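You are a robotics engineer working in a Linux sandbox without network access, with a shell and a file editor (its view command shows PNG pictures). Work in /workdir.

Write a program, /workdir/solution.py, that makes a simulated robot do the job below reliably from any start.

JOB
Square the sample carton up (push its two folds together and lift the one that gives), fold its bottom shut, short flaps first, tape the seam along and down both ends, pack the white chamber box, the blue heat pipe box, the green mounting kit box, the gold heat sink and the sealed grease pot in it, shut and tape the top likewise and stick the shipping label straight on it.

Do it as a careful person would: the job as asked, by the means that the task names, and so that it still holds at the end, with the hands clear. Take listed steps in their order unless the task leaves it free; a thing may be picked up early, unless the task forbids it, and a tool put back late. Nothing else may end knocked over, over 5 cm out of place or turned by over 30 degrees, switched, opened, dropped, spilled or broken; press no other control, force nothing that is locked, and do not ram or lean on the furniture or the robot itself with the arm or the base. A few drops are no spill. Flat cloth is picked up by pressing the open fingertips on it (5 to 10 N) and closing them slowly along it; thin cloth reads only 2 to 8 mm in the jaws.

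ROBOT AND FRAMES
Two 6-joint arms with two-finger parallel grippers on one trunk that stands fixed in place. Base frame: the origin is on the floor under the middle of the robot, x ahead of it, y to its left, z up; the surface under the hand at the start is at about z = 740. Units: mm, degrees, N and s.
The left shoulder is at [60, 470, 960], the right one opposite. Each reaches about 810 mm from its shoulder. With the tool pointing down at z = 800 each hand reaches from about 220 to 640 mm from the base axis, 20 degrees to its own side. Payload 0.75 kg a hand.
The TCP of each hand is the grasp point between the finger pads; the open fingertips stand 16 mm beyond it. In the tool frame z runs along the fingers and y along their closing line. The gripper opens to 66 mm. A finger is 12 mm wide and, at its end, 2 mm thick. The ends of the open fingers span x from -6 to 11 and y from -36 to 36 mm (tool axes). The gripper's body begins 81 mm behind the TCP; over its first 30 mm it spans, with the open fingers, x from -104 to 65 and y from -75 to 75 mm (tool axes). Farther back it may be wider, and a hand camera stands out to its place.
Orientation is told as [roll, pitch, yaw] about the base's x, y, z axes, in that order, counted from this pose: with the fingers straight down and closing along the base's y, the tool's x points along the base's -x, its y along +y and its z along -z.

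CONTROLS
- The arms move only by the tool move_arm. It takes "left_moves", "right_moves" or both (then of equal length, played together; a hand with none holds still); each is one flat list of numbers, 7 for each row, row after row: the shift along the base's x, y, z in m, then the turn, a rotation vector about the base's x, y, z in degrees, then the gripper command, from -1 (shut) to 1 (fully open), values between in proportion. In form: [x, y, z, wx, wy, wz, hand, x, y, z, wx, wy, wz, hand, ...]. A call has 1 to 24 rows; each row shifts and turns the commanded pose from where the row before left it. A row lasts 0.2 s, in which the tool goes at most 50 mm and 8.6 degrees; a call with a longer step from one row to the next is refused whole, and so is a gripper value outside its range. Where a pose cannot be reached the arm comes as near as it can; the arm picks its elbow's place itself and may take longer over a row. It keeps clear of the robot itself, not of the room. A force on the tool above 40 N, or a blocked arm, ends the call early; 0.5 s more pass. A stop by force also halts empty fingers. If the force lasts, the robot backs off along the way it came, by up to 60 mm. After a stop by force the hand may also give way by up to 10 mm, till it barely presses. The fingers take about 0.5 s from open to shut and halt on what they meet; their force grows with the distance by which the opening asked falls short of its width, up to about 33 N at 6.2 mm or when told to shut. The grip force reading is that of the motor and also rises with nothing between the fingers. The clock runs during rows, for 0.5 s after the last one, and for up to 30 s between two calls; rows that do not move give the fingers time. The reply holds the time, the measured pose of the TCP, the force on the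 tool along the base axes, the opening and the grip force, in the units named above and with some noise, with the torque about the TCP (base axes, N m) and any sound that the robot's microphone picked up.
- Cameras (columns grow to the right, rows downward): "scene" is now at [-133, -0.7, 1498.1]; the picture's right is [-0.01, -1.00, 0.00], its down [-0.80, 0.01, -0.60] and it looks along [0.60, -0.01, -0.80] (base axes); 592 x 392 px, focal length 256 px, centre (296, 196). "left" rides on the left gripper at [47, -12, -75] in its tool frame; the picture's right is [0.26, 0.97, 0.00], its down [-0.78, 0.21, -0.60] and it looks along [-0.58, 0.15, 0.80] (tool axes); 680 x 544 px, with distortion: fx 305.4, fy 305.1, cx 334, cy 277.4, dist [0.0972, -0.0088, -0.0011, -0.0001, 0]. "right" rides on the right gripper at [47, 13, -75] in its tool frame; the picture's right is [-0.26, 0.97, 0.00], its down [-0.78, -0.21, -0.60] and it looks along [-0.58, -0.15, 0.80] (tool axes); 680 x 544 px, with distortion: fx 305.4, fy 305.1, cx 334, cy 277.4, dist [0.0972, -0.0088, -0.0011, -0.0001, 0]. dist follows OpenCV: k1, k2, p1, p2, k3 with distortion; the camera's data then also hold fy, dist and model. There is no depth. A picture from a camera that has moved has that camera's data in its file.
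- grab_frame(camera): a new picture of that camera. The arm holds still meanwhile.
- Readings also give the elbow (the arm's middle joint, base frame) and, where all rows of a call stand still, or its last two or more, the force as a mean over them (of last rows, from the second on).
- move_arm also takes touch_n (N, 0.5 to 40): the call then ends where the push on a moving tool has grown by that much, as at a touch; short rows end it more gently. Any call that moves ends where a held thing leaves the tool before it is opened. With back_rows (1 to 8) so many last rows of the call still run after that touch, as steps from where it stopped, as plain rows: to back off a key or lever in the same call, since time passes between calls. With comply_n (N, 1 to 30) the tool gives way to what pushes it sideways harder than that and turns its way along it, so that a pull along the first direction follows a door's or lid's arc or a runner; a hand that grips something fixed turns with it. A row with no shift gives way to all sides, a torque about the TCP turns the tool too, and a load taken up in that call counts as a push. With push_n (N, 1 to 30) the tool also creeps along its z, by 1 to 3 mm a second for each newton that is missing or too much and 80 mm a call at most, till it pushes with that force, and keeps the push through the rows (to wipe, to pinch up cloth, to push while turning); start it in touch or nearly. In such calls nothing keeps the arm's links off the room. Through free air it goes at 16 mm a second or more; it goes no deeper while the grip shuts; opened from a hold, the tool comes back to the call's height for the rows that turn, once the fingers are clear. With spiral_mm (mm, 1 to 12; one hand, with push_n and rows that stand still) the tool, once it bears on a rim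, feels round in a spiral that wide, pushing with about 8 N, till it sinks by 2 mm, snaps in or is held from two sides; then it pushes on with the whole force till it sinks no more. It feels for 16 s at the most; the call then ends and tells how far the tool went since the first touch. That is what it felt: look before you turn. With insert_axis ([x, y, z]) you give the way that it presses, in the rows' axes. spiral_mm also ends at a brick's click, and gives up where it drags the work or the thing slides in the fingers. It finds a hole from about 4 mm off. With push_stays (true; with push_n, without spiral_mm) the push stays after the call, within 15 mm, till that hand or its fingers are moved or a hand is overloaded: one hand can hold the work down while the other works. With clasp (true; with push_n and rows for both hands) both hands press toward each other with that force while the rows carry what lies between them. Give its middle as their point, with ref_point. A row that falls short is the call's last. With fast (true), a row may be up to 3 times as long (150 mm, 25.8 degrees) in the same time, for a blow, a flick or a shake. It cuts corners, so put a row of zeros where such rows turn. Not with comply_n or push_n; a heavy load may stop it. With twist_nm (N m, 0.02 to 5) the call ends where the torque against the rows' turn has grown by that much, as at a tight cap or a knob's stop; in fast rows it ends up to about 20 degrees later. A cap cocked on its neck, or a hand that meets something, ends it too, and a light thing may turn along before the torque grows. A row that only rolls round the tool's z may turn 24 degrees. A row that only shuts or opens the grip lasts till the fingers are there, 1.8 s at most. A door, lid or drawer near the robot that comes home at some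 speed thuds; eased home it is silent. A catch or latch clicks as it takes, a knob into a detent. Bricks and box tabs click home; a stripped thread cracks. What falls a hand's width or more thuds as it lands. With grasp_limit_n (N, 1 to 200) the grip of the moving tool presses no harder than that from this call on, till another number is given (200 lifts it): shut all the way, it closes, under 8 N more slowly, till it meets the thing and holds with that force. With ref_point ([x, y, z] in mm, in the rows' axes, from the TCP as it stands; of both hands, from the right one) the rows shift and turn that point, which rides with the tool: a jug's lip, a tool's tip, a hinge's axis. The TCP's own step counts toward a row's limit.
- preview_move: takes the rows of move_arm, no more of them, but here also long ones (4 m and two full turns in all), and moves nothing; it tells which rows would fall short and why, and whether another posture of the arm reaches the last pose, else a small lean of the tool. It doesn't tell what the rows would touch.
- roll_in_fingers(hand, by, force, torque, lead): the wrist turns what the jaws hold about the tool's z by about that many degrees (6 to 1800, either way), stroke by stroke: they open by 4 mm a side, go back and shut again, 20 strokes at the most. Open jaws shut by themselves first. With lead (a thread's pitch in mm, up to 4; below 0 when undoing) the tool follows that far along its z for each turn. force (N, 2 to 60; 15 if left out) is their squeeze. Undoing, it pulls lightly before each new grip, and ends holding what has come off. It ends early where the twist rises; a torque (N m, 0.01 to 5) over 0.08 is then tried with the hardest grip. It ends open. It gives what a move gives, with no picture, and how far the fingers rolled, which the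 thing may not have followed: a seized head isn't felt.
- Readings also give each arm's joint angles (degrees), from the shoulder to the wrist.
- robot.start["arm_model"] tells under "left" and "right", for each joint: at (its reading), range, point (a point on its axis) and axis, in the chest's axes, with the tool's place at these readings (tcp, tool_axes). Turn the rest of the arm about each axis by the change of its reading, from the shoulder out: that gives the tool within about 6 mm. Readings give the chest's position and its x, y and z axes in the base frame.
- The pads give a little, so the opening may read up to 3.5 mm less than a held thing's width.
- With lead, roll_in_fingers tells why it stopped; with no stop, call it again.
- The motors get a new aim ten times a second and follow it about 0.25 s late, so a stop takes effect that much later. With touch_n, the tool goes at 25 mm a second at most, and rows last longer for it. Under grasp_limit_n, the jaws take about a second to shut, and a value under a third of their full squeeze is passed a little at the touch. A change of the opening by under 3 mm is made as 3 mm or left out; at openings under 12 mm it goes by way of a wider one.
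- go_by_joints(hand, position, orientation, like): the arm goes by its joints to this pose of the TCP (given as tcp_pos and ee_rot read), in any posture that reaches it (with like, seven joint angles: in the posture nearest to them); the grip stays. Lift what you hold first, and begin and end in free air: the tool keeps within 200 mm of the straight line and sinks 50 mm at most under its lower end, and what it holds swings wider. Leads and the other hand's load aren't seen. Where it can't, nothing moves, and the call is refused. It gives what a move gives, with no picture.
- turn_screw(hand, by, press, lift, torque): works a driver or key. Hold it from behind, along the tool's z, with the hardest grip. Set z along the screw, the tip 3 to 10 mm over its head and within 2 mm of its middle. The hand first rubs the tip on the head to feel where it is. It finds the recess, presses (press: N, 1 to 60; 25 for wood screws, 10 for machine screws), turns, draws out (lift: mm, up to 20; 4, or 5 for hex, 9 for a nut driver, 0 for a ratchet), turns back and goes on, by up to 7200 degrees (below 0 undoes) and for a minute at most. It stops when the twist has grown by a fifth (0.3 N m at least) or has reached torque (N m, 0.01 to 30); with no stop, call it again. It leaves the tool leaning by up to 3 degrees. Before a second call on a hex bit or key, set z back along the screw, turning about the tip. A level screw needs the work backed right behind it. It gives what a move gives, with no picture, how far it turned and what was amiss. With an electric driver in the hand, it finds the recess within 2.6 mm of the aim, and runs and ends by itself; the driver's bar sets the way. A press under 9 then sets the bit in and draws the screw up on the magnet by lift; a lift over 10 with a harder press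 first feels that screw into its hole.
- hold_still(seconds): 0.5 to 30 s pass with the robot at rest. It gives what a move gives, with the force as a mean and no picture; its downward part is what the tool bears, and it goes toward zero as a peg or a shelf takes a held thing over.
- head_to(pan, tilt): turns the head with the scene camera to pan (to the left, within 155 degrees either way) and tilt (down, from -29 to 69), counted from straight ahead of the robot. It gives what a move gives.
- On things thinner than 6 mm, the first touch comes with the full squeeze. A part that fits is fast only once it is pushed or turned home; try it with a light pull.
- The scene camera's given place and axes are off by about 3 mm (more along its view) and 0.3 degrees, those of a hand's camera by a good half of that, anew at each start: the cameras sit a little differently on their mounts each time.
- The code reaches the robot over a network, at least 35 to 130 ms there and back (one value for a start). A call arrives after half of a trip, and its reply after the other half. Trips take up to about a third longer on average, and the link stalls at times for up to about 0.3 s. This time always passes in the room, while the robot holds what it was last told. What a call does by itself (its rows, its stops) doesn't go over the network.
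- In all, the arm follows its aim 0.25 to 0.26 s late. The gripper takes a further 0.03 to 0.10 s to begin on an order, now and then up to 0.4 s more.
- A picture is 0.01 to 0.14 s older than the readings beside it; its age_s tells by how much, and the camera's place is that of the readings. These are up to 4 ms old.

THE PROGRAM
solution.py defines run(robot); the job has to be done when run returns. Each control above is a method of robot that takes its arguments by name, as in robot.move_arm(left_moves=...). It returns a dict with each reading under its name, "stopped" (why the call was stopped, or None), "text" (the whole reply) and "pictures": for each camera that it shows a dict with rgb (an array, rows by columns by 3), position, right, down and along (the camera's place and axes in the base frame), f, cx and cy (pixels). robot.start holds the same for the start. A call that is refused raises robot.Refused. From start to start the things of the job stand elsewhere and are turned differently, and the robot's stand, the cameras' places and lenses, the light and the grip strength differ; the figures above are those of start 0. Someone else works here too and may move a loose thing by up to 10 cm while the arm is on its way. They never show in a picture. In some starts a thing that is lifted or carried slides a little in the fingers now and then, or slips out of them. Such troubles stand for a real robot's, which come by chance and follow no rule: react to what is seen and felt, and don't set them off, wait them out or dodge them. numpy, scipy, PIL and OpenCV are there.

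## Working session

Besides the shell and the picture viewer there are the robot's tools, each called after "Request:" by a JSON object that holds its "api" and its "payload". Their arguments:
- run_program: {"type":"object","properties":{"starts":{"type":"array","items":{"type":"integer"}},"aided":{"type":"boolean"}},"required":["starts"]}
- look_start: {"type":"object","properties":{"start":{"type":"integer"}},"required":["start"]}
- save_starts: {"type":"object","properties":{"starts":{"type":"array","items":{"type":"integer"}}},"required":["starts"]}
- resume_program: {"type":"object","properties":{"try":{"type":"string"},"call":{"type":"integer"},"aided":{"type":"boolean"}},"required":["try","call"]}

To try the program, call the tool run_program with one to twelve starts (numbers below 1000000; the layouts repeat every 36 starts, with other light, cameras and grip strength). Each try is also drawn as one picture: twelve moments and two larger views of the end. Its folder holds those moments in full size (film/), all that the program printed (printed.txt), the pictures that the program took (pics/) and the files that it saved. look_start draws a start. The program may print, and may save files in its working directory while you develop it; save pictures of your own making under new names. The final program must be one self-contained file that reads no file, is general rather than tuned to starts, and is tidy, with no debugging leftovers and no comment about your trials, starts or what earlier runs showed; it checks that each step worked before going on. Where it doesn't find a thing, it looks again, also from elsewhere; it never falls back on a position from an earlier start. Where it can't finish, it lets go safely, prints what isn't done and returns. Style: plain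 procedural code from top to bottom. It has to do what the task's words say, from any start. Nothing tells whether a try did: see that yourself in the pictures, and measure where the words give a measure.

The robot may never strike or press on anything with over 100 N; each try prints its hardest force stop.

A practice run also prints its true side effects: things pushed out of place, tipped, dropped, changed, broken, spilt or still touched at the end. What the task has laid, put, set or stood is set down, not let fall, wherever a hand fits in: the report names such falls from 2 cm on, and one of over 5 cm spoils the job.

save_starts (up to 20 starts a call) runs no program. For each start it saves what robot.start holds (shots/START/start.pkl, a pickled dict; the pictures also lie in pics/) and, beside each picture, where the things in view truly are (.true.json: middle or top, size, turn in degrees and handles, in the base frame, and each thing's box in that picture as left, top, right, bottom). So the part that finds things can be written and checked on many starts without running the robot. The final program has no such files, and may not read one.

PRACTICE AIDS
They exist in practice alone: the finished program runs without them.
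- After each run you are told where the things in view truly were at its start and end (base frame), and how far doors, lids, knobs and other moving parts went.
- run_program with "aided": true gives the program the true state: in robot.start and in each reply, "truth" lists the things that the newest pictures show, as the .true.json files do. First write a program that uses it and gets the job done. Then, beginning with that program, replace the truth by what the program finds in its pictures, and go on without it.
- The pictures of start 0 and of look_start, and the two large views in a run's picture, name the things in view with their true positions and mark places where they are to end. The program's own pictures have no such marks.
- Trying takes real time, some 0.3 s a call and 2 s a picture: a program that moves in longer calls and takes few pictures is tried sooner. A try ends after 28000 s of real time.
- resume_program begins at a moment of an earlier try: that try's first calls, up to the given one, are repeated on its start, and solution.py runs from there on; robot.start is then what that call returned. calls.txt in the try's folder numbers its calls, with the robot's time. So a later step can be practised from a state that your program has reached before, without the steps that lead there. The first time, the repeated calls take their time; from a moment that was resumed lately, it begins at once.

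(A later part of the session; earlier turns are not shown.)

```bash
cd /workdir && cat fin/6_*.py fin/7_*.py
```

```text
SLOTS = {'white': (-38, -26, 0, 90), 'gold': (38, -40, 0, 90), 'green': (38, 40, 0, 90), 'pot': (-38, 55, 0, 90), 'blue': (0, -12, 30, 0)}
FLOOR = TABLE + 2 * CARD
def turned(box, by): return box[0], box[1] @ Rz(by), box[2]
def hold_on(box, lean, jaw):
    """The hand that grips a box across its width and leans along its length."""
    middle, R, half = box
    return at_tip(middle + (half[2] - 17 + 0.1 * abs(lean)) * UP - 6 * sin(lean) * R[:, 0], R @ Ry(lean) @ DOWN, jaw)
def pick_way(box, lean, jaw=66):
    grip = hold_on(box, lean, jaw)
    return [shifted(backed(grip, 25), 55 * UP), shifted(backed(grip, 8), 18 * UP), grip]
def put_way(box, lean, carton=None):
    """The poses that set a held box down there, on the table or in the carton."""
    grip = hold_on(box, lean, 0); above = [60 * UP]
    if carton:
        e = carton[1][:, 0]; inward = -0.5 * e * (e @ (box[0] - carton[0])); over = FLOOR + 2 * HALF[0] + FLAP + 15 - box[0][2] + box[2][2]
        above = [inward + over * UP, inward + 52 * UP, 40 * UP]
    return [shifted(grip, by) for by in above + [15 * UP, 0]]
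def ease_of(h, poses, boxes):
    """How freely the hand follows the poses, or None if it cannot."""
    Q = [ik(h, pose, margin=4) for pose in poses]
    if any(q is None for q in Q): return None
    Q = np.array(Q); room = min(Q[:, 2].min() - 24, Q[:, 4].min() - 12)
    if room < 0 or np.abs(np.diff(Q, axis=0)).max() > 50: return None
    return min(room, 15) + 2 * min(clearance(h, Q, boxes, 66, False).min(), 12)
def finger_spots(box): return box[0] + np.outer((-1, 1), box[1][:, 1]) * min(36, box[2][1] + 14)
def neighbours(name): return [box for thing in SIZES if thing != name and thing in S['places'] for box in S['things'][thing]] + ROOM['robot']
def best_move(name, box, targets, boxes, carton=None, hands=HANDS):
    """The freest way to bring a thing to one of the targets (cost, box): score, hand, grip's turn, lean, target."""
    skews = (0,) if carton or name == 'white' else (0, -10, 10)
    grips = [(turn, 0) for turn in range(0, 360, 20)] if name == 'pot' else [(turn + skew, abs(skew)) for turn in (0, 180) for skew in skews]
    grips = [(turn, cost + 3 * max(0, 12 - box_gap(finger_spots(turned(box, turn)), neighbours(name)).min())) for turn, cost in grips]
    least = min(cost for _, cost in grips); best = (-99,)
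    for h in hands:
        for lean in range(-55, 56, 5):
            picks = [(ease_of(h, pick_way(turned(box, turn), lean), boxes), turn, cost) for turn, cost in grips]
            here, turn = max([(ease - cost + least, turn) for ease, turn, cost in picks if ease is not None], default=(-99, 0))
            for cost, target in targets if here > -60 else ():
                for end in (target, turned(target, 180)):
                    there = ease_of(h, put_way(end, lean, carton), boxes)
                    if there is None: continue
                    score = min(here, there) + 0.2 * (here + there) - 0.15 * abs(lean) - cost
                    if score > best[0]: best = score, h, turn, lean, end
    return best
def move_into(name, box, carton, hands=HANDS):
    """The best move that packs a thing from there."""
    x, y, z, turn = SLOTS[name]; half = SIZES[name] / 2
    slot = carton[0] * A(1, 1, 0) + carton[1] @ A(x, y, FLOOR + z + half[2]), carton[1] @ Rz(turn), half
    return best_move(name, box, [(0, slot)], obstacles('carton', *SIZES) + shape(carton, (-72, -72), (-12, -12)), carton, hands)
def footprint(box):
    middle, R, half = box
    return middle + A(*[(x, y, 0) for x in np.linspace(-1, 1, 7) for y in (-1, 0, 1)]) * half @ R.T
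def free_spots(name, region, keep_out):
    """Boxes for a thing within the region that lie well on the table, outside keep_out, with room for fingers all round."""
    others = neighbours(name); fingers = np.vstack([finger_spots(box) for box in others]); spots = []
    for x, y, _ in level_grid(0, region, 25).reshape(-1, 3):
        for yaw in range(0, 180, 180 if name == 'pot' else 30):
            spot = solid(name, x, y, yaw); foot = footprint(spot)
            if foot[:, 0].min() < S['near edge'] + 15 or foot[:, 1].max() > S['left edge'] - 15 or box_gap(foot, keep_out).min() < 8: continue
            room = min(box_gap(foot, others).min() - 8, box_gap(finger_spots(spot), others).min() - 4, box_gap(fingers, [spot]).min() - 4)
            if room > 8: spots.append((spot, room))
    return spots
def pick_ease(h, box, boxes, leans=range(-55, 56, 5)): return max(ease_of(h, pick_way(turned(box, turn), lean), boxes) or 0 for turn in (0, 180) for lean in leans)
def draw_nearer(name):
    """Slides a thing that no hand can grip towards the nearer shoulder, under a fingertip."""
    middle, _, half = box = S['things'][name][0]; h = min(HANDS, key=lambda h: np.linalg.norm(middle - shoulder(h)))
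    inward = unit((shoulder(h) - middle) * A(1, 1, 0)); others = obstacles('table', name)
    def way(shift): return [pressing(h, middle + share * shift + (half[2] + z) * UP, z == 0) for share, z in ((0, 60), (0, 12), (0, 0), (1, 0), (1, 12), (1, 60))]
    shifts = [far * Rz(turn) @ inward for far in (40, 60, 80, 100) for turn in range(-70, 71, 10)]
    shifts = [by for by in shifts if box_gap(footprint(box) + np.outer((0.3, 0.65, 1), by)[:, None], others).min() > 15 and (ease_of(h, way(by), others) or 0) > 18]
    need(shifts, f'no hand can move the {name} thing')
    poses = way(max(shifts, key=lambda by: by @ inward))
    park(other(h)); reach(**{h: poses}); track(15, **{h: dense(poses)}); forget(name)
def move_aside(name, keep_out):
    """The best move to where a thing can wait and be packed from; failing that, to where the left hand can take it over."""
    box = S['things'][name][0]; boxes = obstacles(*SIZES); solids = grown(obstacles('table', *SIZES), 14); move = (-99,)
    for h, region, corner in (('left', (260, 660, 170, 620), A(340, 470, TABLE)), ('right', (290, 640, -380, -100), A(500, -220, TABLE))):
        if move[0] > 15 or best_move(name, box, [(0, box)], boxes, hands=[h])[0] < -20: continue
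        spots = [(0.01 * np.linalg.norm(spot[0] - box[0]) + 0.04 * np.linalg.norm(spot[0] - corner) - 0.15 * min(room, 25), spot) for spot, room in free_spots(name, region, solids + keep_out)]
        spots.sort(key=lambda pair: pair[0]); waiting = []
        for cost, spot in spots[:60:3] + spots[60::9]:
            if len(waiting) < 10 and move_into(name, spot, upright(*S['pack at']), [h])[0] > 12: waiting.append((cost - spots[0][0], spot))
        move = max(move, best_move(name, box, waiting, boxes, hands=[h]), key=lambda move: move[0])
    if move[0] < 0:
        spots = [spot for spot, _ in free_spots(name, (290, 560, -300, 260), solids) if np.linalg.norm(spot[0] - box[0]) > 40 and pick_ease('left', spot, boxes, (-25, 0, 25)) > 28]
        spots = sorted(spots, key=lambda spot: np.linalg.norm(spot[0] - shoulder('right')))[:40:2]
        move = max(move, best_move(name, box, [(8, spot) for spot in spots], boxes), key=lambda move: move[0])
    return move
def set_aside(name, keep_out):
    move = move_aside(name, keep_out)
    if move[0] < -10: return draw_nearer(name)
    move_good(name, *move[1:]); note(name, (*move[4][0][:2], yaw_of(move[4][1])))
def set_down(h, way, jaw):
    """Lowers the held thing along the way, lets go and comes back up. Tells by how much it stayed too high."""
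    track(30, **{h: dense(way[:-1]) + way[-2:-1]}); settle(h); track(10, **{h: [shifted(way[-1], -3 * UP)] * 2})
    high = lag(h)[2] - 3; carry(h); S['way back'] = None; jaws(**{h: jaw}); track(30, **{h: dense([shifted(pose, 0, jaw) for pose in way[::-1]])})
    return high
def move_good(name, h, turn, lean, target, carton=None):
    """Picks a thing up, after a last look from just above it, and sets it down at the target."""
    size = SIZES[name]; planned = turned(S['things'][name][0], turn); skew = 0 if name == 'pot' else wrap(turn, 180); jaw = min(66, size[1] + 22 + abs(skew))
    park(other(h)); travel(**{h: (ik(h, pick_way(planned, lean)[0]), 66)}); close_look(h, name)
    box = S['things'][name][0]; change = 0 if name == 'pot' else wrap(yaw_of(box[1]) + turn - yaw_of(planned[1]), 180)
    need(np.linalg.norm(box[0] - planned[0]) < 25 and abs(change) < 20, f'the {name} thing has been moved')
    box = box[0], planned[1] @ Rz(change), box[2]; _, close, grip = pick_way(box, lean, jaw)
    settle(h); track(25, **{h: [close] * 2}); settle(h); track(12, **{h: [grip] * 2}); jaws(**{h: 0}); forget(name)
    need(abs(width(h) - size[1] + 0.5) < 4, f'the grip missed the {name} thing')
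    middle, along = grip[1].T @ (box[0] - grip[0]), grip[1].T @ box[1][:, 0]; ends = np.linspace(-1, 1, int(size[0] / size[1]) + 2) * (size[0] - 0.6 * size[1]) / 2
    carry(h, middle, 0.1, A(*[(*middle + x * along, size[1] / 2) for x in ends])); S['way back'] = h, put_way(box, lean)
    amiss = target[1][:, 0] * (box[1][:, 0] @ lag(h)); way = [shifted(pose, amiss) for pose in put_way(target, lean, carton)]
    track(25, **{h: [shifted(grip, z * UP, 0) for z in (30, 65)]}); travel(**{h: (ik(h, way[0]), 0)})
    need(width(h) > size[1] - 6, f'the {name} thing slipped out')
    return set_down(h, way, min(66, size[1] + 12))
def know(names):
    lost = [name for name in names if name not in S['places']]
    if lost: seek(lost, [overview()])
def work_space():
    """Boxes round all that the carton and the hands sweep over the table before the packing."""
    x, y, _ = S['flat at']
    return [block((100, -330, 0), (x + 170, 195, 999)), block((x - 160, y, 0), (x + 160, y + 235, 999)), block((x - 75, y, 0), (x + 30, y + 345, 999))]
def clear_table():
    """Sets aside every good that is in the carton's way, and those that will be awkward to reach once it stands."""
    for _ in range(12):
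        know(SIZES); keep_out = work_space() + [(p, Rz(yaw_of(R)), A(212, 144, 99)) for p, R, _ in drag_way()[1:]]
        names = [name for name in SIZES if box_gap(footprint(S['things'][name][0]), keep_out).min() < 0]
        names = names or [name for name in SIZES if move_into(name, S['things'][name][0], upright(*S['pack at']))[0] < 0 and move_aside(name, keep_out)[0] > 0]
        if not names: return
        set_aside(max(names, key=lambda name: S['places'][name][1]), keep_out)
    raise Trouble('the table could not be cleared')
def pack():
    """Lays four goods side by side in the carton and the long blue box across them."""
    for name in SLOTS:
        for _ in range(4):
            if name in S['packed']: break
            know([thing for thing in SLOTS if thing not in S['packed']]); move = move_into(name, S['things'][name][0], S['carton'])
            if move[0] < -5: set_aside(name, []); continue
            move_good(name, *move[1:], S['carton']); S['packed'].append(name)
        need(name in S['packed'], f'the {name} thing could not be brought to the carton')
ROLLER, GRIP, CORNER = A(141, -52, 0), A(-46, -17, -6), A(141, -63, -29)
GUN_BALLS = A(*[(x, -17, 0, 15) for x in (-140, -115, -90, -65)], *[(*p, 30) for p in ring(33, 8, 0, 30)[::4]], (100, -30, 0, 30), (128, -42, 0, 29))
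GUN_HELD = A(GRIP[0], GRIP[2], -10, 0)
def carry_gun(x, kg=0.35):
    middle, R = gun_in_tool(x); S['gun held'] = x
    carry('right', middle, kg, np.column_stack([middle + GUN_BALLS[:, :3] @ R.T, GUN_BALLS[:, 3]]))
def holding(p, R, x=None):
    """The pose of the hand that puts the held gun at p, R."""
    middle, axes = gun_in_tool(S['gun held'] if x is None else x); tool = R @ axes.T
    return p - tool @ middle, tool, 0
def gun_way(place):
    """The grip on the lying gun, and the poses that roll it upright on its roller's end and lift it."""
    p, R = solid('gun', *place)[:2]
    def grip(roll): return p + R @ GRIP, R @ Rx(roll) @ gun_in_tool(GUN_HELD)[1].T, 50
    def suits(roll): return all(q is not None and q[3] < 0 for q in (ik('right', backed(grip(roll), by), -1, 3) for by in (0, 70)))
    def rolled(by, up=0): return holding(p + R @ CORNER - R @ Rx(by) @ CORNER + up * A(0, 0.45, 1), Rz(-up / 7) @ R @ Rx(by), GUN_HELD)
    roll = next(filter(suits, range(4, 30, 2)), None)
    need(roll is not None, 'the tape gun cannot be reached')
    return grip(roll), [rolled(by) for by in np.linspace(roll, 57, 8)], [rolled(57, up) for up in (10, 30, 60, 100, 140)]
def take_gun():
    know(['gun']); before = S['places']['gun']; grip, _, _ = gun_way(before)
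    travel(right=(ik('right', backed(grip, 70), -1), 50)); close_look('right', 'gun'); place = S['places']['gun']
    need(np.all(np.abs(wrap(place - before)) < 25), 'the tape gun has been moved')
    grip, rolling, lifting = gun_way(place); settle('right'); go(step=15, wait=1, right=grip); jaws(right=0); forget('gun')
    need(abs(width('right') - 21.8) < 4, 'the grip missed the tape gun')
    S['gun home'] = place; carry_gun(GUN_HELD, 0.1); track(14, right=rolling); carry_gun(GUN_HELD); track(25, right=lifting); measure_gun()
def measure_gun():
    """Sees how the gun hangs in the fingers."""
    x, miss = find_held_gun(look('right'), A(-48, -6, -2, 0))
    need(miss < 1.5 and width('right') > 17, 'the tape gun is not well in the fingers')
    carry_gun(x)
def put_gun():
    grip, rolling, lifting = gun_way(S['gun home'])
    travel(right=(solve('right', lifting[-1]), 0)); track(25, right=lifting[::-1]); carry_gun(S['gun held'], 0.1); track(14, right=rolling[::-1] + [shifted(grip, 0, 0)])
    carry('right'); S['gun held'] = None; jaws(right=50); go(step=20, right=backed(grip, 70)); note('gun', S['gun home'])
def gun_at(x, z, rise):
    """The roller's middle at x of the carton and z over its top, with the handle raised by that angle from the way of the stroke."""
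    p, R, _ = S['carton']; gun = R @ A((0, 1, 0), (0, 0, -1), (-1, 0, 0)) @ Rz(90 - rise)
    return holding(p + R @ A(x, 0, TOP + z) - gun @ ROLLER, gun)
def twist():
    """The torque of the carton on the gun, about the hand's axis; it is negative where the roller is pushed back."""
    R = goal('right')[1]; weight = np.cross(R @ S['load']['right'][0] / 1000, -3.9 * UP)
    return float(R[:, 2] @ (A(*S['reply']['right_ft_torque']) - weight))
def roll(states): track(11, right=[gun_at(*state) for state in states])
def roll_until(states, least):
    """Goes on state by state till the twist has risen to least, and tells the state."""
    for state in states:
        roll([state] * 2)
        if twist() > least: return state
    raise Trouble('the roller did not get round the edge')
def up_far_end():
    """Rolls the tape up the far end and onto the top."""
    roll([(END + x, z, 110) for x, z in ((24, -70), (12, -69), (2, -63), (-7, -56), (-15, -49), (-24, -42), (-26, -33), (-27, -24), (-28, -16), (-28, -8))])
    _, z, _ = roll_until([(END - 28, z, 110) for z in range(4, 50, 4)], -0.3)
    for z in (z + 9, z + 18, z + 27):
        roll([(END - 26, z, 110), (END - 24, z, 110), (END - 22, z / 2, 106), (END - 23, 0, 102), (END - 28, -5, 98), (85, -6, 92), (85, -6, 92)])
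        if twist() > -0.45: return
        roll([(END - 24, 0, 104)])
    raise Trouble('the roller did not get onto the top')
def along_top():
    """Rolls the tape along the seam and off its end. The lower the handle, the more the gun gives, so the deeper it is led."""
    def state(x):
        rise = np.interp(x, (-END, -70, 85), (32, 44, 92))
        return x, np.interp(rise, (32, 45, 60, 80), (-20, -18, -13, -7)), rise
    roll([state(x) for x in np.linspace(75, -END, 19)])
    return roll_until([state(-END - x) for x in range(5, 70, 4)], -0.25)
def down_near_end(x, z, _):
    """Brings the roller back against the near end, rolls down it, and tips the gun till its blade cuts. Tells if the strip is whole."""
    x, z, _ = roll_until([(x + by, z + min(0.6 * by, 15), 30) for by in range(10, 60, 4)], 0.35)
    roll([(x + by, z + up, 30) for by, up in ((8, 5), (15, 9), (22, 12), (24, 6), (26, -1), (27, -9), (27, -9))]); before = S['snaps']
    for rise in range(36, 65, 6):
        roll([(x + 25, z - 3 - rise / 4, rise)] * 2)
        if S['snaps'] > before: break
    roll([(x + 8, z - 20, rise), (x - 8, z - 22, rise), (x - 24, z - 20, 50), (x - 36, z - 6, 50), (x - 42, 30, 50)])
    return before == 0
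def lay_tape():
    """The left hand holds the flaps down, first across the seam and then beside it, while the right draws the gun along."""
    p, R, _ = S['carton']; S['snaps'] = 0
    def across(z): return at_tip(p + R @ A(-75, 0, TOP + z), leaning(-R[:, 0], 25), 66, 8)
    def beside(z, y=60): return at_tip(p + R @ A(0, y, TOP + z), leaning(R[:, 1], 42), 66, 8)
    reach(left=[across(75)]); go(step=12, wait=1, left=across(-16)); note_carton(S['carton'], (90, 90), (90, 90))
    travel(right=(solve('right', gun_at(END + 44, -20, 110)), 0)); roll([(END + 44, z, 110) for z in (-74, -68, -68, -68)]); settle('right')
    up_far_end()
    go(step=15, left=across(25)); go(left=beside(25)); go(step=12, wait=1, left=beside(-20, 65))
    whole = down_near_end(*along_top()); go(step=15, left=beside(10)); go(left=beside(60)); park('left')
    return whole
def tape_shows(cam, spots):
    """By how much the seam is more orange than the card beside it, at these (x, z) of the carton."""
    p, R, _ = S['carton']; points = p + A(*[[(x, y, z) for y in range(-60, 61, 5)] for x, z in spots]) @ R.T
    share = np.median(sample(cam['share'], project(cam, points)), axis=0)
    return float(np.median(share[10:15]) - np.median(np.append(share[:5], share[-5:])))
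def tape_gaps(posture):
    """The stretches of the seam on which no tape is seen."""
    see_carton(posture, 90, 90); p, R, _ = S['carton']; scene = look('scene'); leg = (TOP - 10, TOP - 15, TOP - 20, TOP - 25)
    stretches = {f'the top at {x}': (scene, [(x + d, TOP + 2) for d in (-10, 0, 10)]) for x in (-100, -50, 0, 50, 100)}
    stretches['the near end'] = scene, [(-END, z) for z in leg]
    for cam in view('right', p + R @ A(250, -110, 150), p + R @ A(END, 0, 20)): stretches['the far end'] = cam, [(END, z) for z in leg]
    return [name for name, (cam, spots) in stretches.items() if tape_shows(cam, spots) < 0.05]
def tape_seam(posture):
    take_gun(); whole = lay_tape(); put_gun(); gaps = tape_gaps(posture)
    need(not gaps, 'no tape on ' + ', '.join(gaps)); need(whole, 'the tape parted on the way')
def tape_bottom(): tape_seam(standing)
def tape_top(): tape_seam(upright)
```

```bash
cd /workdir && cat fin/8_*.py fin/9_*.py dev/wrap.py dev/build.sh dev/sum.sh dev/gl.py dev/dog.py dev/ed.py
```

```text
def label_hand(label, turn, side, pitch, shift, jaw):
    """The hand whose fingers, one above the other, pinch the label's near end."""
    p, R = label; axes = R @ Rx(-pitch) @ Rz(turn)
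    return at_tip(p + R @ (A(np.clip(0.6 * turn, -25, 25), -45, 0) + shift), frame(axes[:, 1], x=side * axes[:, 0]), jaw)
def peel_way(label, turn, side, pitch):
    """The poses that pinch the label and draw it off its feeder."""
    back = Rz(turn) @ A(0, -1, 0)
    way = [label_hand(label, turn, side, pitch, shift, 26) for shift in (45 * back + 10 * UP, 30 * back, 0)]
    return way + [label_hand(label, turn, side, pitch, A(0, -y, z), 0) for y, z in ((8, 1), (25, 4), (50, 12), (70, 35), (80, 90))]
def lay_way(target, turn, side, pitch):
    """The poses that set the label's drooping end down, swing its held end down after it, and slip out from under it."""
    back = Rz(turn) @ A(0, -1, 0); slope = 15 + 0.9 * pitch
    def swung(slope, up=0): return label_hand(target, turn, side, pitch, A(0, 100 * (1 - cos(slope)), 100 * sin(slope) + up), 0)
    way = [swung(slope, 50), swung(slope, 15)] + [swung(angle) for angle in np.linspace(slope - 2, 7.5, 4)]
    return way + [label_hand(target, turn, side, pitch, by * back + (z + 0.01 * by * (pitch - 10)) * UP, 12) for by, z in ((0, 13), (15, 12), (35, 12), (60, 18), (70, 70))]
def label_plan():
    """The pinch that leaves the arm most room: the label's target, both ways, and the joint angles at which they begin."""
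    x, y, yaw = S['places']['label']; label = A(x, y, TABLE + 75), Rz(yaw); p, R, _ = S['carton']; best = (-20,)
    def freest(ways, cost):
        options = [(-99,)]
        for pitch, way in ways.items():
            Q, room = plan('right', way)
            if Q is None: continue
            gap = min(clearance('right', Q, obstacles('label'), 26, False).min(), clearance('right', Q, obstacles('label', 'carton'), 26).min())
            options.append((min(room + 4, gap - 3, 12) - cost * pitch - 3 * (Q[0, 4] < 0), way, Q[0]))
        return max(options, key=lambda option: option[0])
    for turn in (-60, -50, -40, -30, -20, -10, 10, 20, 30, 40, 50):
        target = p + R @ A(0, -41, TOP), R @ Rz(-90 * np.sign(turn))
        for side in (1, -1):
            peel = freest({pitch: peel_way(label, turn, side, pitch) for pitch in (14, 20, 26, 32, 40, 48)}, 0.1)
            lay = freest({pitch: lay_way(target, turn, side, pitch) for pitch in (10, 20, 30, 38)}, 0.2)
            score = peel[0] + lay[0] - 0.03 * abs(turn + 40)
            if score > best[0]: best = score, target, peel[1], lay[1], peel[2], lay[2]
    need(len(best) > 1, 'the label cannot be reached')
    return best[1:]
def label_shows():
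    """How well the left hand's camera sees a label lying on the carton's right long flap."""
    p, R, _ = S['carton']; middle = p + R @ A(0, -41, TOP + 2); cams = [overview()] + view('left', middle + A(0, 70, 250), middle)
    return locate(cams, 'stuck label', [], middle, 45, middle[2])[1]
def stick_label():
    see_carton(upright, 90, 90); know(['label']); x, y, _ = S['places']['label']
    if view('right', (x - 110, y - 30, TABLE + 290), (x, y, TABLE + 75)): close_look('right', 'label')
    target, take, lay, over_feeder, over_carton = label_plan(); a = S['carton'][1][:, 1]
    def thumb(y, z, x=0): return at_tip(target[0] + target[1] @ A(x, y, z) - 0.2 * min(z, 0) * a, leaning(a, 30), 0, 8)
    def dab(y, x=0): return [thumb(y, z, x) for z in (14, -11, -11, 14)]
    travel(right=(over_feeder, 26)); settle('right'); track(15, right=take[1:2] * 2); settle('right'); track(10, right=take[2:3] * 2)
    jaws(right=0); track(12, right=take[3:]); carry('right', balls=A((0, 0, 45, 35), (0, 0, 85, 50)))
    travel(right=(over_carton, 0)); carry('right'); settle('right'); track(15, right=lay[1:2] * 2); settle('right'); track(8, right=lay[2:6] + lay[5:6])
    reach(left=[thumb(42, 50)]); track(12, left=dab(42) + dab(20) + dab(0)[:3])
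    track(8, right=lay[6:7] * 2 + lay[7:9]); track(20, right=lay[9:])
    spots = [(-20, 0), (-36, 0)] + [(y, x) for y in (-49, 49) for x in (-24, 0, 24)]
    track(12, left=[thumb(0, 14)] + [pose for spot in spots for pose in dab(*spot)] + [thumb(49, 60, 24)])
    need(label_shows() > 0.5, 'the label is not seen on the carton')
def begin(robot):
    S.update(robot=robot, reply=robot.start, things={'leaflet': []}, places={}, packed=[], unsure=set(), aloft=False, pan=0, snaps=0)
    S.update({key: {} for key in ('aim', 'goal', 'way', 'trim', 'load', 'held')}); S['gun held'] = S['way back'] = None
    S.update(offset={h: np.zeros(6) for h in HANDS}, fix={name: np.zeros(6) for name in HANDS + ('scene',)}, jaw={h: 66.0 for h in HANDS})
    for h in HANDS: carry(h); take_stock(h)
    S['reply'] = robot.head_to(pan=0, tilt=52)
def let_go():
    """Sets down whatever the hands still hold, opens them and draws them clear."""
    if S['gun held'] is not None and width('right') > 15:
        for h in ('right', 'left'): draw_back(h, 40 * UP)
        park('left'); put_gun()
    if S['way back'] and width(S['way back'][0]) > 15:
        h, way = S['way back']; draw_back(h, 60 * UP); travel(**{h: (solve(h, way[0]), 0)}); set_down(h, way, 66)
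    for _ in range(10 * S['aloft']):
        go(step=10, wait=1, **{h: shifted(goal(h), -15 * UP) for h in HANDS})
        if min(lag(h)[2] for h in HANDS) > 5: break
    S['aloft'] = False; S['gun held'] = S['way back'] = None
    for h in HANDS:
        carry(h); jaws(**{h: min(66, max(S['jaw'][h], width(h) + 14))})
    for h in HANDS: draw_back(h, 15 * UP - 45 * goal(h)[1][:, 2])
    park(*HANDS)
def draw_back(h, by):
    if np.abs(S['goal'][h] - PARKED[h]).max() > 4 and ik(h, shifted(goal(h), by), np.sign(S['goal'][h][4])) is not None: go(step=12, **{h: shifted(goal(h), by)})
STEPS = ((survey, 3, 'finding the things'), (clear_table, 6, 'clearing the table'), (place_flat, 3, 'laying the flat carton ready'), (square_up, 4, 'squaring the carton up'), (stand_up, 2, 'standing it bottom upward'), (fold_short, 2, 'folding the short bottom flaps'), (steer, 3, 'turning it for the tape'), (fold_long, 2, 'folding the long bottom flaps'), (tape_bottom, 3, 'taping the bottom'), (turn_over, 2, 'turning the carton over'), (fold_out, 2, 'opening its top'), (pack, 8, 'packing the goods'), (shut_top, 2, 'shutting the top'), (tape_top, 3, 'taping the top'), (stick_label, 2, 'sticking the label on'))
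def succeeds(step, tries):
    """Does a step; after a failure it lets go and begins it anew."""
    for _ in range(tries):
        try:
            step(); return True
        except (Trouble, S['robot'].Refused) as trouble: print(f'{step.__name__}: {trouble}')
        try: let_go()
        except (Trouble, S['robot'].Refused) as trouble: print(f'letting go: {trouble}')
    return False
def run(robot):
    begin(robot)
    for n, (step, tries, _) in enumerate(STEPS):
        if not succeeds(step, tries):
            print('Not done: ' + '; '.join(words for _, _, words in STEPS[n:]) + '.'); return
    park(*HANDS); print('The carton is packed, taped and labelled.')
# ---- development wrapper ----
import pickle, time, glob
cv2.setNumThreads(1)
CALLS = []; LOG = open('log.txt', 'w'); T = {}; SEEN = {}; D = {'call0': 0}
FULL = {'white': 'white chamber box', 'blue': 'blue heat pipe box', 'green': 'green mounting kit box', 'gold': 'gold heat sink', 'pot': 'sealed grease pot', 'label': 'shipping label', 'gun': 'red tape gun', 'stuck label': 'shipping label'}
def fmt(v):
    if isinstance(v, (np.ndarray, list, tuple)): return '[' + ' '.join(fmt(x) for x in v) + ']'
    if isinstance(v, (float, np.floating)): return f'{v:.2f}'.rstrip('0').rstrip('.') if abs(v) < 3 else f'{v:.0f}'
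    return str(v)
def log(*a): print(len(CALLS) + D['call0'], *[fmt(v) for v in a], file=LOG, flush=True)
def ints(v): return np.round(v).astype(int)
def caller(): return '<'.join([f.name for f in traceback.extract_stack() if f.name not in ('call', 'caller', 'send', 'play', 'track', 'go', 'succeeds', 'run', '<module>', 'run_all', 'step', 'spied', '<lambda>')][:-4:-1])
class Spy:
    def __init__(s, robot): s.r = robot; s.start = robot.start; s.Refused = robot.Refused
    def __getattr__(s, name):
        def call(**kw):
            try: r = getattr(s.r, name)(**kw)
            except s.Refused as e: log('REFUSED', name, str(e)[:200], caller()); raise
            for t in r.get('truth', []):
                n = t['name']; old = T.get(n)
                if old and n in FULL.values() and n != FULL['gun'] and n != FULL['label'] and not any(len(S['held'][h]) or S['jaw'][h] < 5 for h in HANDS) and np.linalg.norm(A(*old['centre']) - t['centre']) > 12 and SEEN[n] == len(CALLS) - 1: log('JUMPED', n, old['centre'], t['centre'], caller())
                T[n] = t; SEEN[n] = len(CALLS)
            CALLS.append((name, kw, {k: v for k, v in r.items() if k not in ('pictures',)}, pickle.loads(pickle.dumps({k: S.get(k) for k in ('aim', 'goal', 'offset', 'fix', 'gun held', 'carton')})), caller()))
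            if r['stopped']: log('STOP', r['stopped'][:75], caller())
            extra = [l for l in r['text'].splitlines() if not any(l.startswith(k) for k in ('time_s', 'left_', 'right_', 'chest', 'head pan', 'left joints', 'right joints', 'taken', 'stops so far'))]
            if extra and not r['stopped'] and not all(set(l.replace(',', '').split()) <= {'heard:', 'rip'} for l in extra): log('TEXT', ' | '.join(extra)[:160], caller())
            return r
        return call
def live(n): return T[n] if SEEN.get(n) == len(CALLS) - 1 else None
def spy(name, after):
    f = globals()[name]
    def spied(*a, **k):
        r = f(*a, **k)
        try: after(r, *a, **k)
        except Exception as e: log('spy failed', name, repr(e))
        return r
    globals()[name] = spied
def flaps(end): return [T.get(f'sample carton {w} {end} flap', {}).get('now') for w in ('front', 'back', 'left', 'right')]
def carton_error():
    c = live('sample carton'); p, R, angle = S['carton']
    if not c: return ''
    return fmt(ints(p + R @ carton_boards(angle)[0][0] - c['centre'] if R[2, 2] < 0.5 else min((p + s * R[:, 1] * WIDE / 2 - c['centre'] for s in (-1, 1)), key=np.linalg.norm))) + f" {wrap(yaw_of(R) - c['yaw'], 180):.0f}"
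def after_locate(r, cams, name, hide, near=None, *a):
    t = T.get(FULL[name]); period = 360 if name in ('gun', 'label') else 180
    if near is not None or r[1] > 0.5: log('see' if near is not None else 'seek', name, len(cams), ints(r[0]), r[1], *(['err', ints([*(r[0][:2] - t['centre'][:2]), wrap(r[0][2] - t['yaw'], period)])] if t else []))
spy('locate', after_locate)
spy('find_carton', lambda r, *a: r[1] > 0.55 or log('fit', ints(r[0]), r[1]) if not D.update(share=r[1]) else 0)
spy('see_carton', lambda r, *a, **k: log('carton', ints([*S['carton'][0][:2], yaw_of(S['carton'][1]), S['carton'][2]]), ints(r), D['share'], 'err', carton_error(), flaps('top' if S['carton'][0][2] < 800 and S['carton'][1][2, 2] > 0.5 else 'bottom') if T else ''))
spy('calibrate', lambda r, *a: log('cal', S['offset']['left'].round(1), S['offset']['right'].round(1), 'err', carton_error()))
spy('find_held_gun', lambda r, *a: log('held', r[0].round(1), r[1], width('right'), gun_error(r[0])))
def gun_error(x):
    g = live(FULL['gun'])
    if not g: return ''
    p, R = fk('right', joints('right')); d = p + R @ gun_in_tool(x)[0] - g['centre']
    return 'err(e a z) ' + fmt(ints(S['carton'][1].T @ d))
spy('tape_shows', lambda r, *a: D.setdefault('tape', []).append(round(r, 2)))
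spy('tape_gaps', lambda r, *a: log('tape', D.pop('tape'), r))
def after_put(r, name, h, turn, lean, target, carton=None):
    t = T.get(FULL[name]); log('put', name, h, lean, ints(target[0]), 'high', float(r), *(['err', ints(t['centre'] - target[0]), ints(wrap(t['yaw'] - yaw_of(target[1]), 180)), t['tilt']] if t and live(FULL[name]) else []))
spy('move_good', after_put)
spy('touch', lambda r, **k: log('touch', [round(float(v), 1) for v in r.values()]))
spy('lay_tape', lambda r: log('laid', r, S['snaps'], width('right')))
spy('draw_nearer', lambda r, name: log('drew', name, T.get(FULL[name], {}).get('centre')))
spy('label_plan', lambda r: log('label plan', ints(r[0][0]), ints(yaw_of(r[0][1])), ints(r[3]), ints(r[4])))
def checkpoint(name):
    n = len(CALLS) + D['call0']; pickle.dump(({k: v for k, v in S.items() if k != 'robot'}, n, T), open(f'ck_{name}.pkl', 'wb')); pickle.dump(CALLS, open('calls.pkl', 'wb'))
    log('==', name, float(S['reply']['time_s']), f'cpu {time.process_time():.0f}')
def succeeds(step, tries):
    checkpoint(step.__name__)
    for _ in range(min(tries, TRIES)):
        try:
            step(); return True
        except (Trouble, S['robot'].Refused) as trouble: log('TROUBLE', trouble, '@', '<'.join(f.name for f in traceback.extract_tb(trouble.__traceback__)[::-1] if f.name not in ('need', 'spied', 'succeeds')))
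        try: let_go()
        except (Trouble, S['robot'].Refused) as trouble: log('LETGO', trouble)
    return False
def run(robot):
    watchdog(WATCH); robot = Spy(robot); first = 0
    try:
        if RESUME:
            state, D['call0'], truth = pickle.load(open(f'/workdir/runs/{RESUME[0]}/ck_{RESUME[1]}.pkl', 'rb')); S.update(state, robot=robot); S.setdefault("snaps", 0); T.update(truth); SEEN.update({n: -9 for n in T}); first = [s[0].__name__ for s in STEPS].index(RESUME[1])
        else: begin(robot)
        for step, tries, _ in STEPS[first:]:
            if not succeeds(step, tries): return log('GAVE UP')
            if step.__name__ == LAST: return checkpoint('last')
        park(*HANDS); log('DONE', float(S['reply']['time_s']), f'cpu {time.process_time():.0f}')
    except Exception: log('CRASH', traceback.format_exc()[-900:])
    finally: pickle.dump(CALLS, open('calls.pkl', 'wb'))
#!/bin/bash
# build.sh [last step] [run step]
cd /workdir; (echo "import os; os.environ['OMP_NUM_THREADS'] = os.environ['OPENBLAS_NUM_THREADS'] = '1'"; cat dev/dog.py fin/[1-9]_*.py; echo "WATCH, TRIES, LAST, RESUME = ${WATCH:-4200}, ${TRIES:-9}, '$1', '$2 $3'.split()"; cat dev/wrap.py) > solution.py; python3 -m py_compile solution.py
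#!/bin/bash
# sum.sh RUN [pattern] : short summary per start
cd /workdir/runs; for d in $(ls -d $1_start* | sort -t t -k3 -n); do echo "#$d $(grep -E ' == ' $d/log.txt | tail -1 | cut -d' ' -f1,3,4)"; grep -E "${2:-TROUBLE|LETGO|CRASH|REFUSED|JUMPED|DONE|GAVE|spy failed|Error}" $d/log.txt | sed 's/ (the readings are fro.*@/ @/; s/the force on the tool passed its limit at/force/; s/stopped in //' | cut -c1-${W:-150} | head -${N:-7}; done
"""gl.py run first last [call0]: roller in the carton's frame, commanded / believed / true; twist about the tool's z"""
exec(open('/workdir/dev/fv.py').read())
C=calls(sys.argv[1]); o=int(sys.argv[4]) if len(sys.argv)>4 else 0
def I(v): return str(np.round(v).astype(int).tolist()).replace(',','')
for i in range(int(sys.argv[2])-o,min(len(C),int(sys.argv[3])-o)+1):
    name,kw,r,st,who=C[i-1]
    if name!='move_arm' or 'right_moves' not in kw or st['gun held'] is None: continue
    T={t['name']:t for t in r.get('truth',[])}; g=T.get('red tape gun'); c=T.get('sample carton'); cp,cR,_=st['carton']; m,G=gun_in_tool(st['gun held'])
    def roller(q): p,R=fk('right',q); return cR.T@(p+R@(m+G@ROLLER)-cp)-A(0,0,TOP),np.degrees(np.arctan2(*(cR.T@R@G@A(-1,0,0))[[2,0]]*A(1,-1)))
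    q=jo(r,'right')+st['offset']['right']; a,ra=roller(st['goal']['right']); b,rb=roller(q); s=''
    if g:
        u=cR.T@(A(*g['handles'][0])-g['centre']); rise=np.degrees(np.arctan2(u[2],-u[0]))+10.8; Gt=A((0,1,0),(0,0,-1),(-1,0,0))@Rz(90-rise)
        cc=min((A(*c['centre'])+k*86*cR[:,1] for k in (-1,1)),key=lambda v:np.linalg.norm(v-cp)) if c else cp; s=f"true {I(cR.T@(A(*g['centre'])-cc)+Gt@ROLLER-A(0,0,TOP))} {rise:.0f} c{I((cR.T@(cc-cp))[:2])}"
    if np.abs(b[1])>60: continue
    tw=fk('right',jo(r,'right'))[1][:,2]@r['right_ft_torque']
    print(i+o,'cmd',I(a[::2]),f'{ra:.0f}','bel',I(b[::2]),f'{rb:.0f}',s,f'T {tw:.2f}',r['right_width'],' '.join(l[6:] for l in r['text'].splitlines() if l.startswith('heard')))
import threading, os, sys, traceback
def watchdog(seconds):
    main = threading.main_thread().ident
    def bark():
        print('WATCHDOG'); traceback.print_stack(sys._current_frames()[main], file=sys.stdout); sys.stdout.flush(); os._exit(3)
    t = threading.Timer(seconds, bark); t.daemon = True; t.start()
def sub(f,a,b):
    f=f if '/' in f else __import__('glob').glob(f'/workdir/fin/{f}_*.py')[0]; s=open(f).read(); assert s.count(a)>=1,(f,a); open(f,'w').write(s.replace(a,b))
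def put(f,start,end,new):
    f=f if '/' in f else __import__('glob').glob(f'/workdir/fin/{f}_*.py')[0]; s=open(f).read(); i=s.index(start); j=s.index(end,i+1) if end else len(s); open(f,'w').write(s[:i]+new+s[j:])
```

```bash
cd /workdir && for s in 3 4 5 15 22; do echo "#$s"; grep -E "tape|laid|snap|held|TROUBLE" runs/030_start$s/log.txt | cut -c1-150; done
```

```text
#3
62 STOP stopped in row 4 (left hand): the held thing left the tool; the commanded p move_good<set_aside<clear_table
62 TROUBLE stopped in row 4 (left hand): the held thing left the tool; the commanded pose is now the measured one @ play<track<move_good<set_aside<cle
139 == tape_bottom 270 cpu 36
148 held [-56 -9 -8 -1.2] 0.22 22 err(e a z) [7 -6 1]
171 TEXT heard: snap roll<down_near_end<lay_tape
175 laid True 1 24
188 tape [0.42 0.42 0.43 0.43 0.44 0.44 0.18] []
275 == tape_top 575 cpu 42
284 held [-55 -8 -8 -1.6] 0.4 22 err(e a z) [6 -4 0]
305 TEXT heard: snap roll<down_near_end<lay_tape
309 laid True 1 23
322 tape [0.4 0.4 0.41 0.41 0.42 0.39 0.18] []
#4
73 TROUBLE the white is not where it was @ close_look<move_good<set_aside<clear_table
149 == tape_bottom 301 cpu 39
158 held [-55 -9 -8 -1.6] 0.39 22 err(e a z) [1 -4 1]
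180 TEXT heard: snap roll<down_near_end<lay_tape
184 laid True 1 24
197 tape [0.38 0.38 0.38 0.39 0.39 0.32 0.27] []
293 == tape_top 645 cpu 46
299 TROUBLE the grip missed the tape gun @ take_gun<tape_seam<tape_top
318 held [-54 -9 -8 -1.6] 0.43 22 err(e a z) [1 -4 1]
341 TEXT heard: snap, rip roll<down_near_end<lay_tape
345 TEXT heard: snap travel<park<lay_tape
345 laid True 2 22
358 tape [0.37 0.37 0.38 0.4 0.4 0.26 0.24] []
#5
146 == tape_bottom 290 cpu 37
155 held [-54 -7 -8 -0.5] 0.27 22 err(e a z) [5 -4 -2]
178 TEXT heard: snap roll<down_near_end<lay_tape
182 laid True 1 24
195 tape [0.42 0.43 0.43 0.43 0.44 0.45 0.2] []
284 == tape_top 614 cpu 42
293 held [-54 -6 -7 -0.2] 0.24 22 err(e a z) [5 -2 -1]
298 TEXT heard: rip, snap, rip roll<up_far_end<lay_tape
318 TEXT heard: snap roll<down_near_end<lay_tape
322 laid False 2 22
335 tape [0.41 0.41 0.41 0.43 0.43 0 0.17] [the near end]
335 TROUBLE no tape on the near end @ tape_seam<tape_top
348 held [-56 -7 -7 -0.1] 0.14 22 err(e a z) [6 -4 -1]
353 TEXT heard: rip, snap, rip roll<up_far_end<lay_tape
371 TEXT heard: snap, rip roll<down_near_end<lay_tape
375 laid False 2 22
376 TEXT heard: snap travel<put_gun<tape_seam
388 tape [0.41 0.41 0.42 0.43 0.43 0.32 0.18] []
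388 TROUBLE the tape parted on the way @ tape_seam<tape_top
#15
82 TROUBLE stopped in row 1 (left hand): the force on the tool passed its limit at 40 N (the readings are from after the stop); the commanded pose is 
171 == tape_bottom 344 cpu 38
180 held [-50 -8 -6 0.6] 0.41 22 err(e a z) [-5 -8 0]
205 TEXT heard: snap roll<down_near_end<lay_tape
209 laid True 1 23
222 tape [0.4 0.37 0.36 0.37 0.35 0.1 0.29] []
311 == tape_top 667 cpu 44
320 held [-52 -8 -6 0.1] 0.29 22 err(e a z) [-4 -9 1]
325 TEXT heard: rip, snap, rip roll<up_far_end<lay_tape
343 TEXT heard: snap roll<down_near_end<lay_tape
347 laid False 2 23
360 tape [0.4 0.34 0.34 0.33 0.34 0.19 0.17] []
360 TROUBLE the tape parted on the way @ tape_seam<tape_top
373 held [-54 -9 -7 -0.3] 0.33 22 err(e a z) [-2 -10 1]
378 STOP stopped in row 5 (right hand): the force on the tool passed its limit at 40 roll<up_far_end<lay_tape
385 TEXT heard: snap, rip roll<up_far_end<lay_tape
390 TROUBLE the roller did not get onto the top @ up_far_end<lay_tape<tape_seam<tape_top
394 TEXT heard: snap travel<put_gun<let_go
#22
124 TROUBLE stopped in row 3 (right hand): the force on the tool passed its limit at 41 N (the readings are from after the stop); the commanded pose i
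160 == tape_bottom 319 cpu 39
169 held [-51 -7 -5 -0.5] 0.4 22 err(e a z) [5 -2 -1]
195 TEXT heard: snap roll<down_near_end<lay_tape
199 laid True 1 24
212 tape [0.41 0.41 0.42 0.42 0.43 0.36 0.26] []
300 == tape_top 640 cpu 45
309 held [-52 -5 0.1 0.1] 0.1 22 err(e a z) [3 -2 0]
314 TEXT heard: rip, snap, rip roll<up_far_end<lay_tape
333 TEXT heard: snap, rip roll<down_near_end<lay_tape
337 TEXT heard: snap travel<park<lay_tape
337 laid False 3 22
350 tape [0.41 0.42 0.42 0.43 0.43 0.32 0.23] []
350 TROUBLE the tape parted on the way @ tape_seam<tape_top
363 held [-52 -8 -6 -1] 0.36 22 err(e a z) [6 -3 -1]
368 TEXT heard: rip, snap, rip, rip roll<up_far_end<lay_tape
387 TEXT heard: snap roll<down_near_end<lay_tape
391 laid False 2 22
404 tape [0.41 0.42 0.42 0.43 0.43 0.31 0.23] []
404 TROUBLE the tape parted on the way @ tape_seam<tape_top
```

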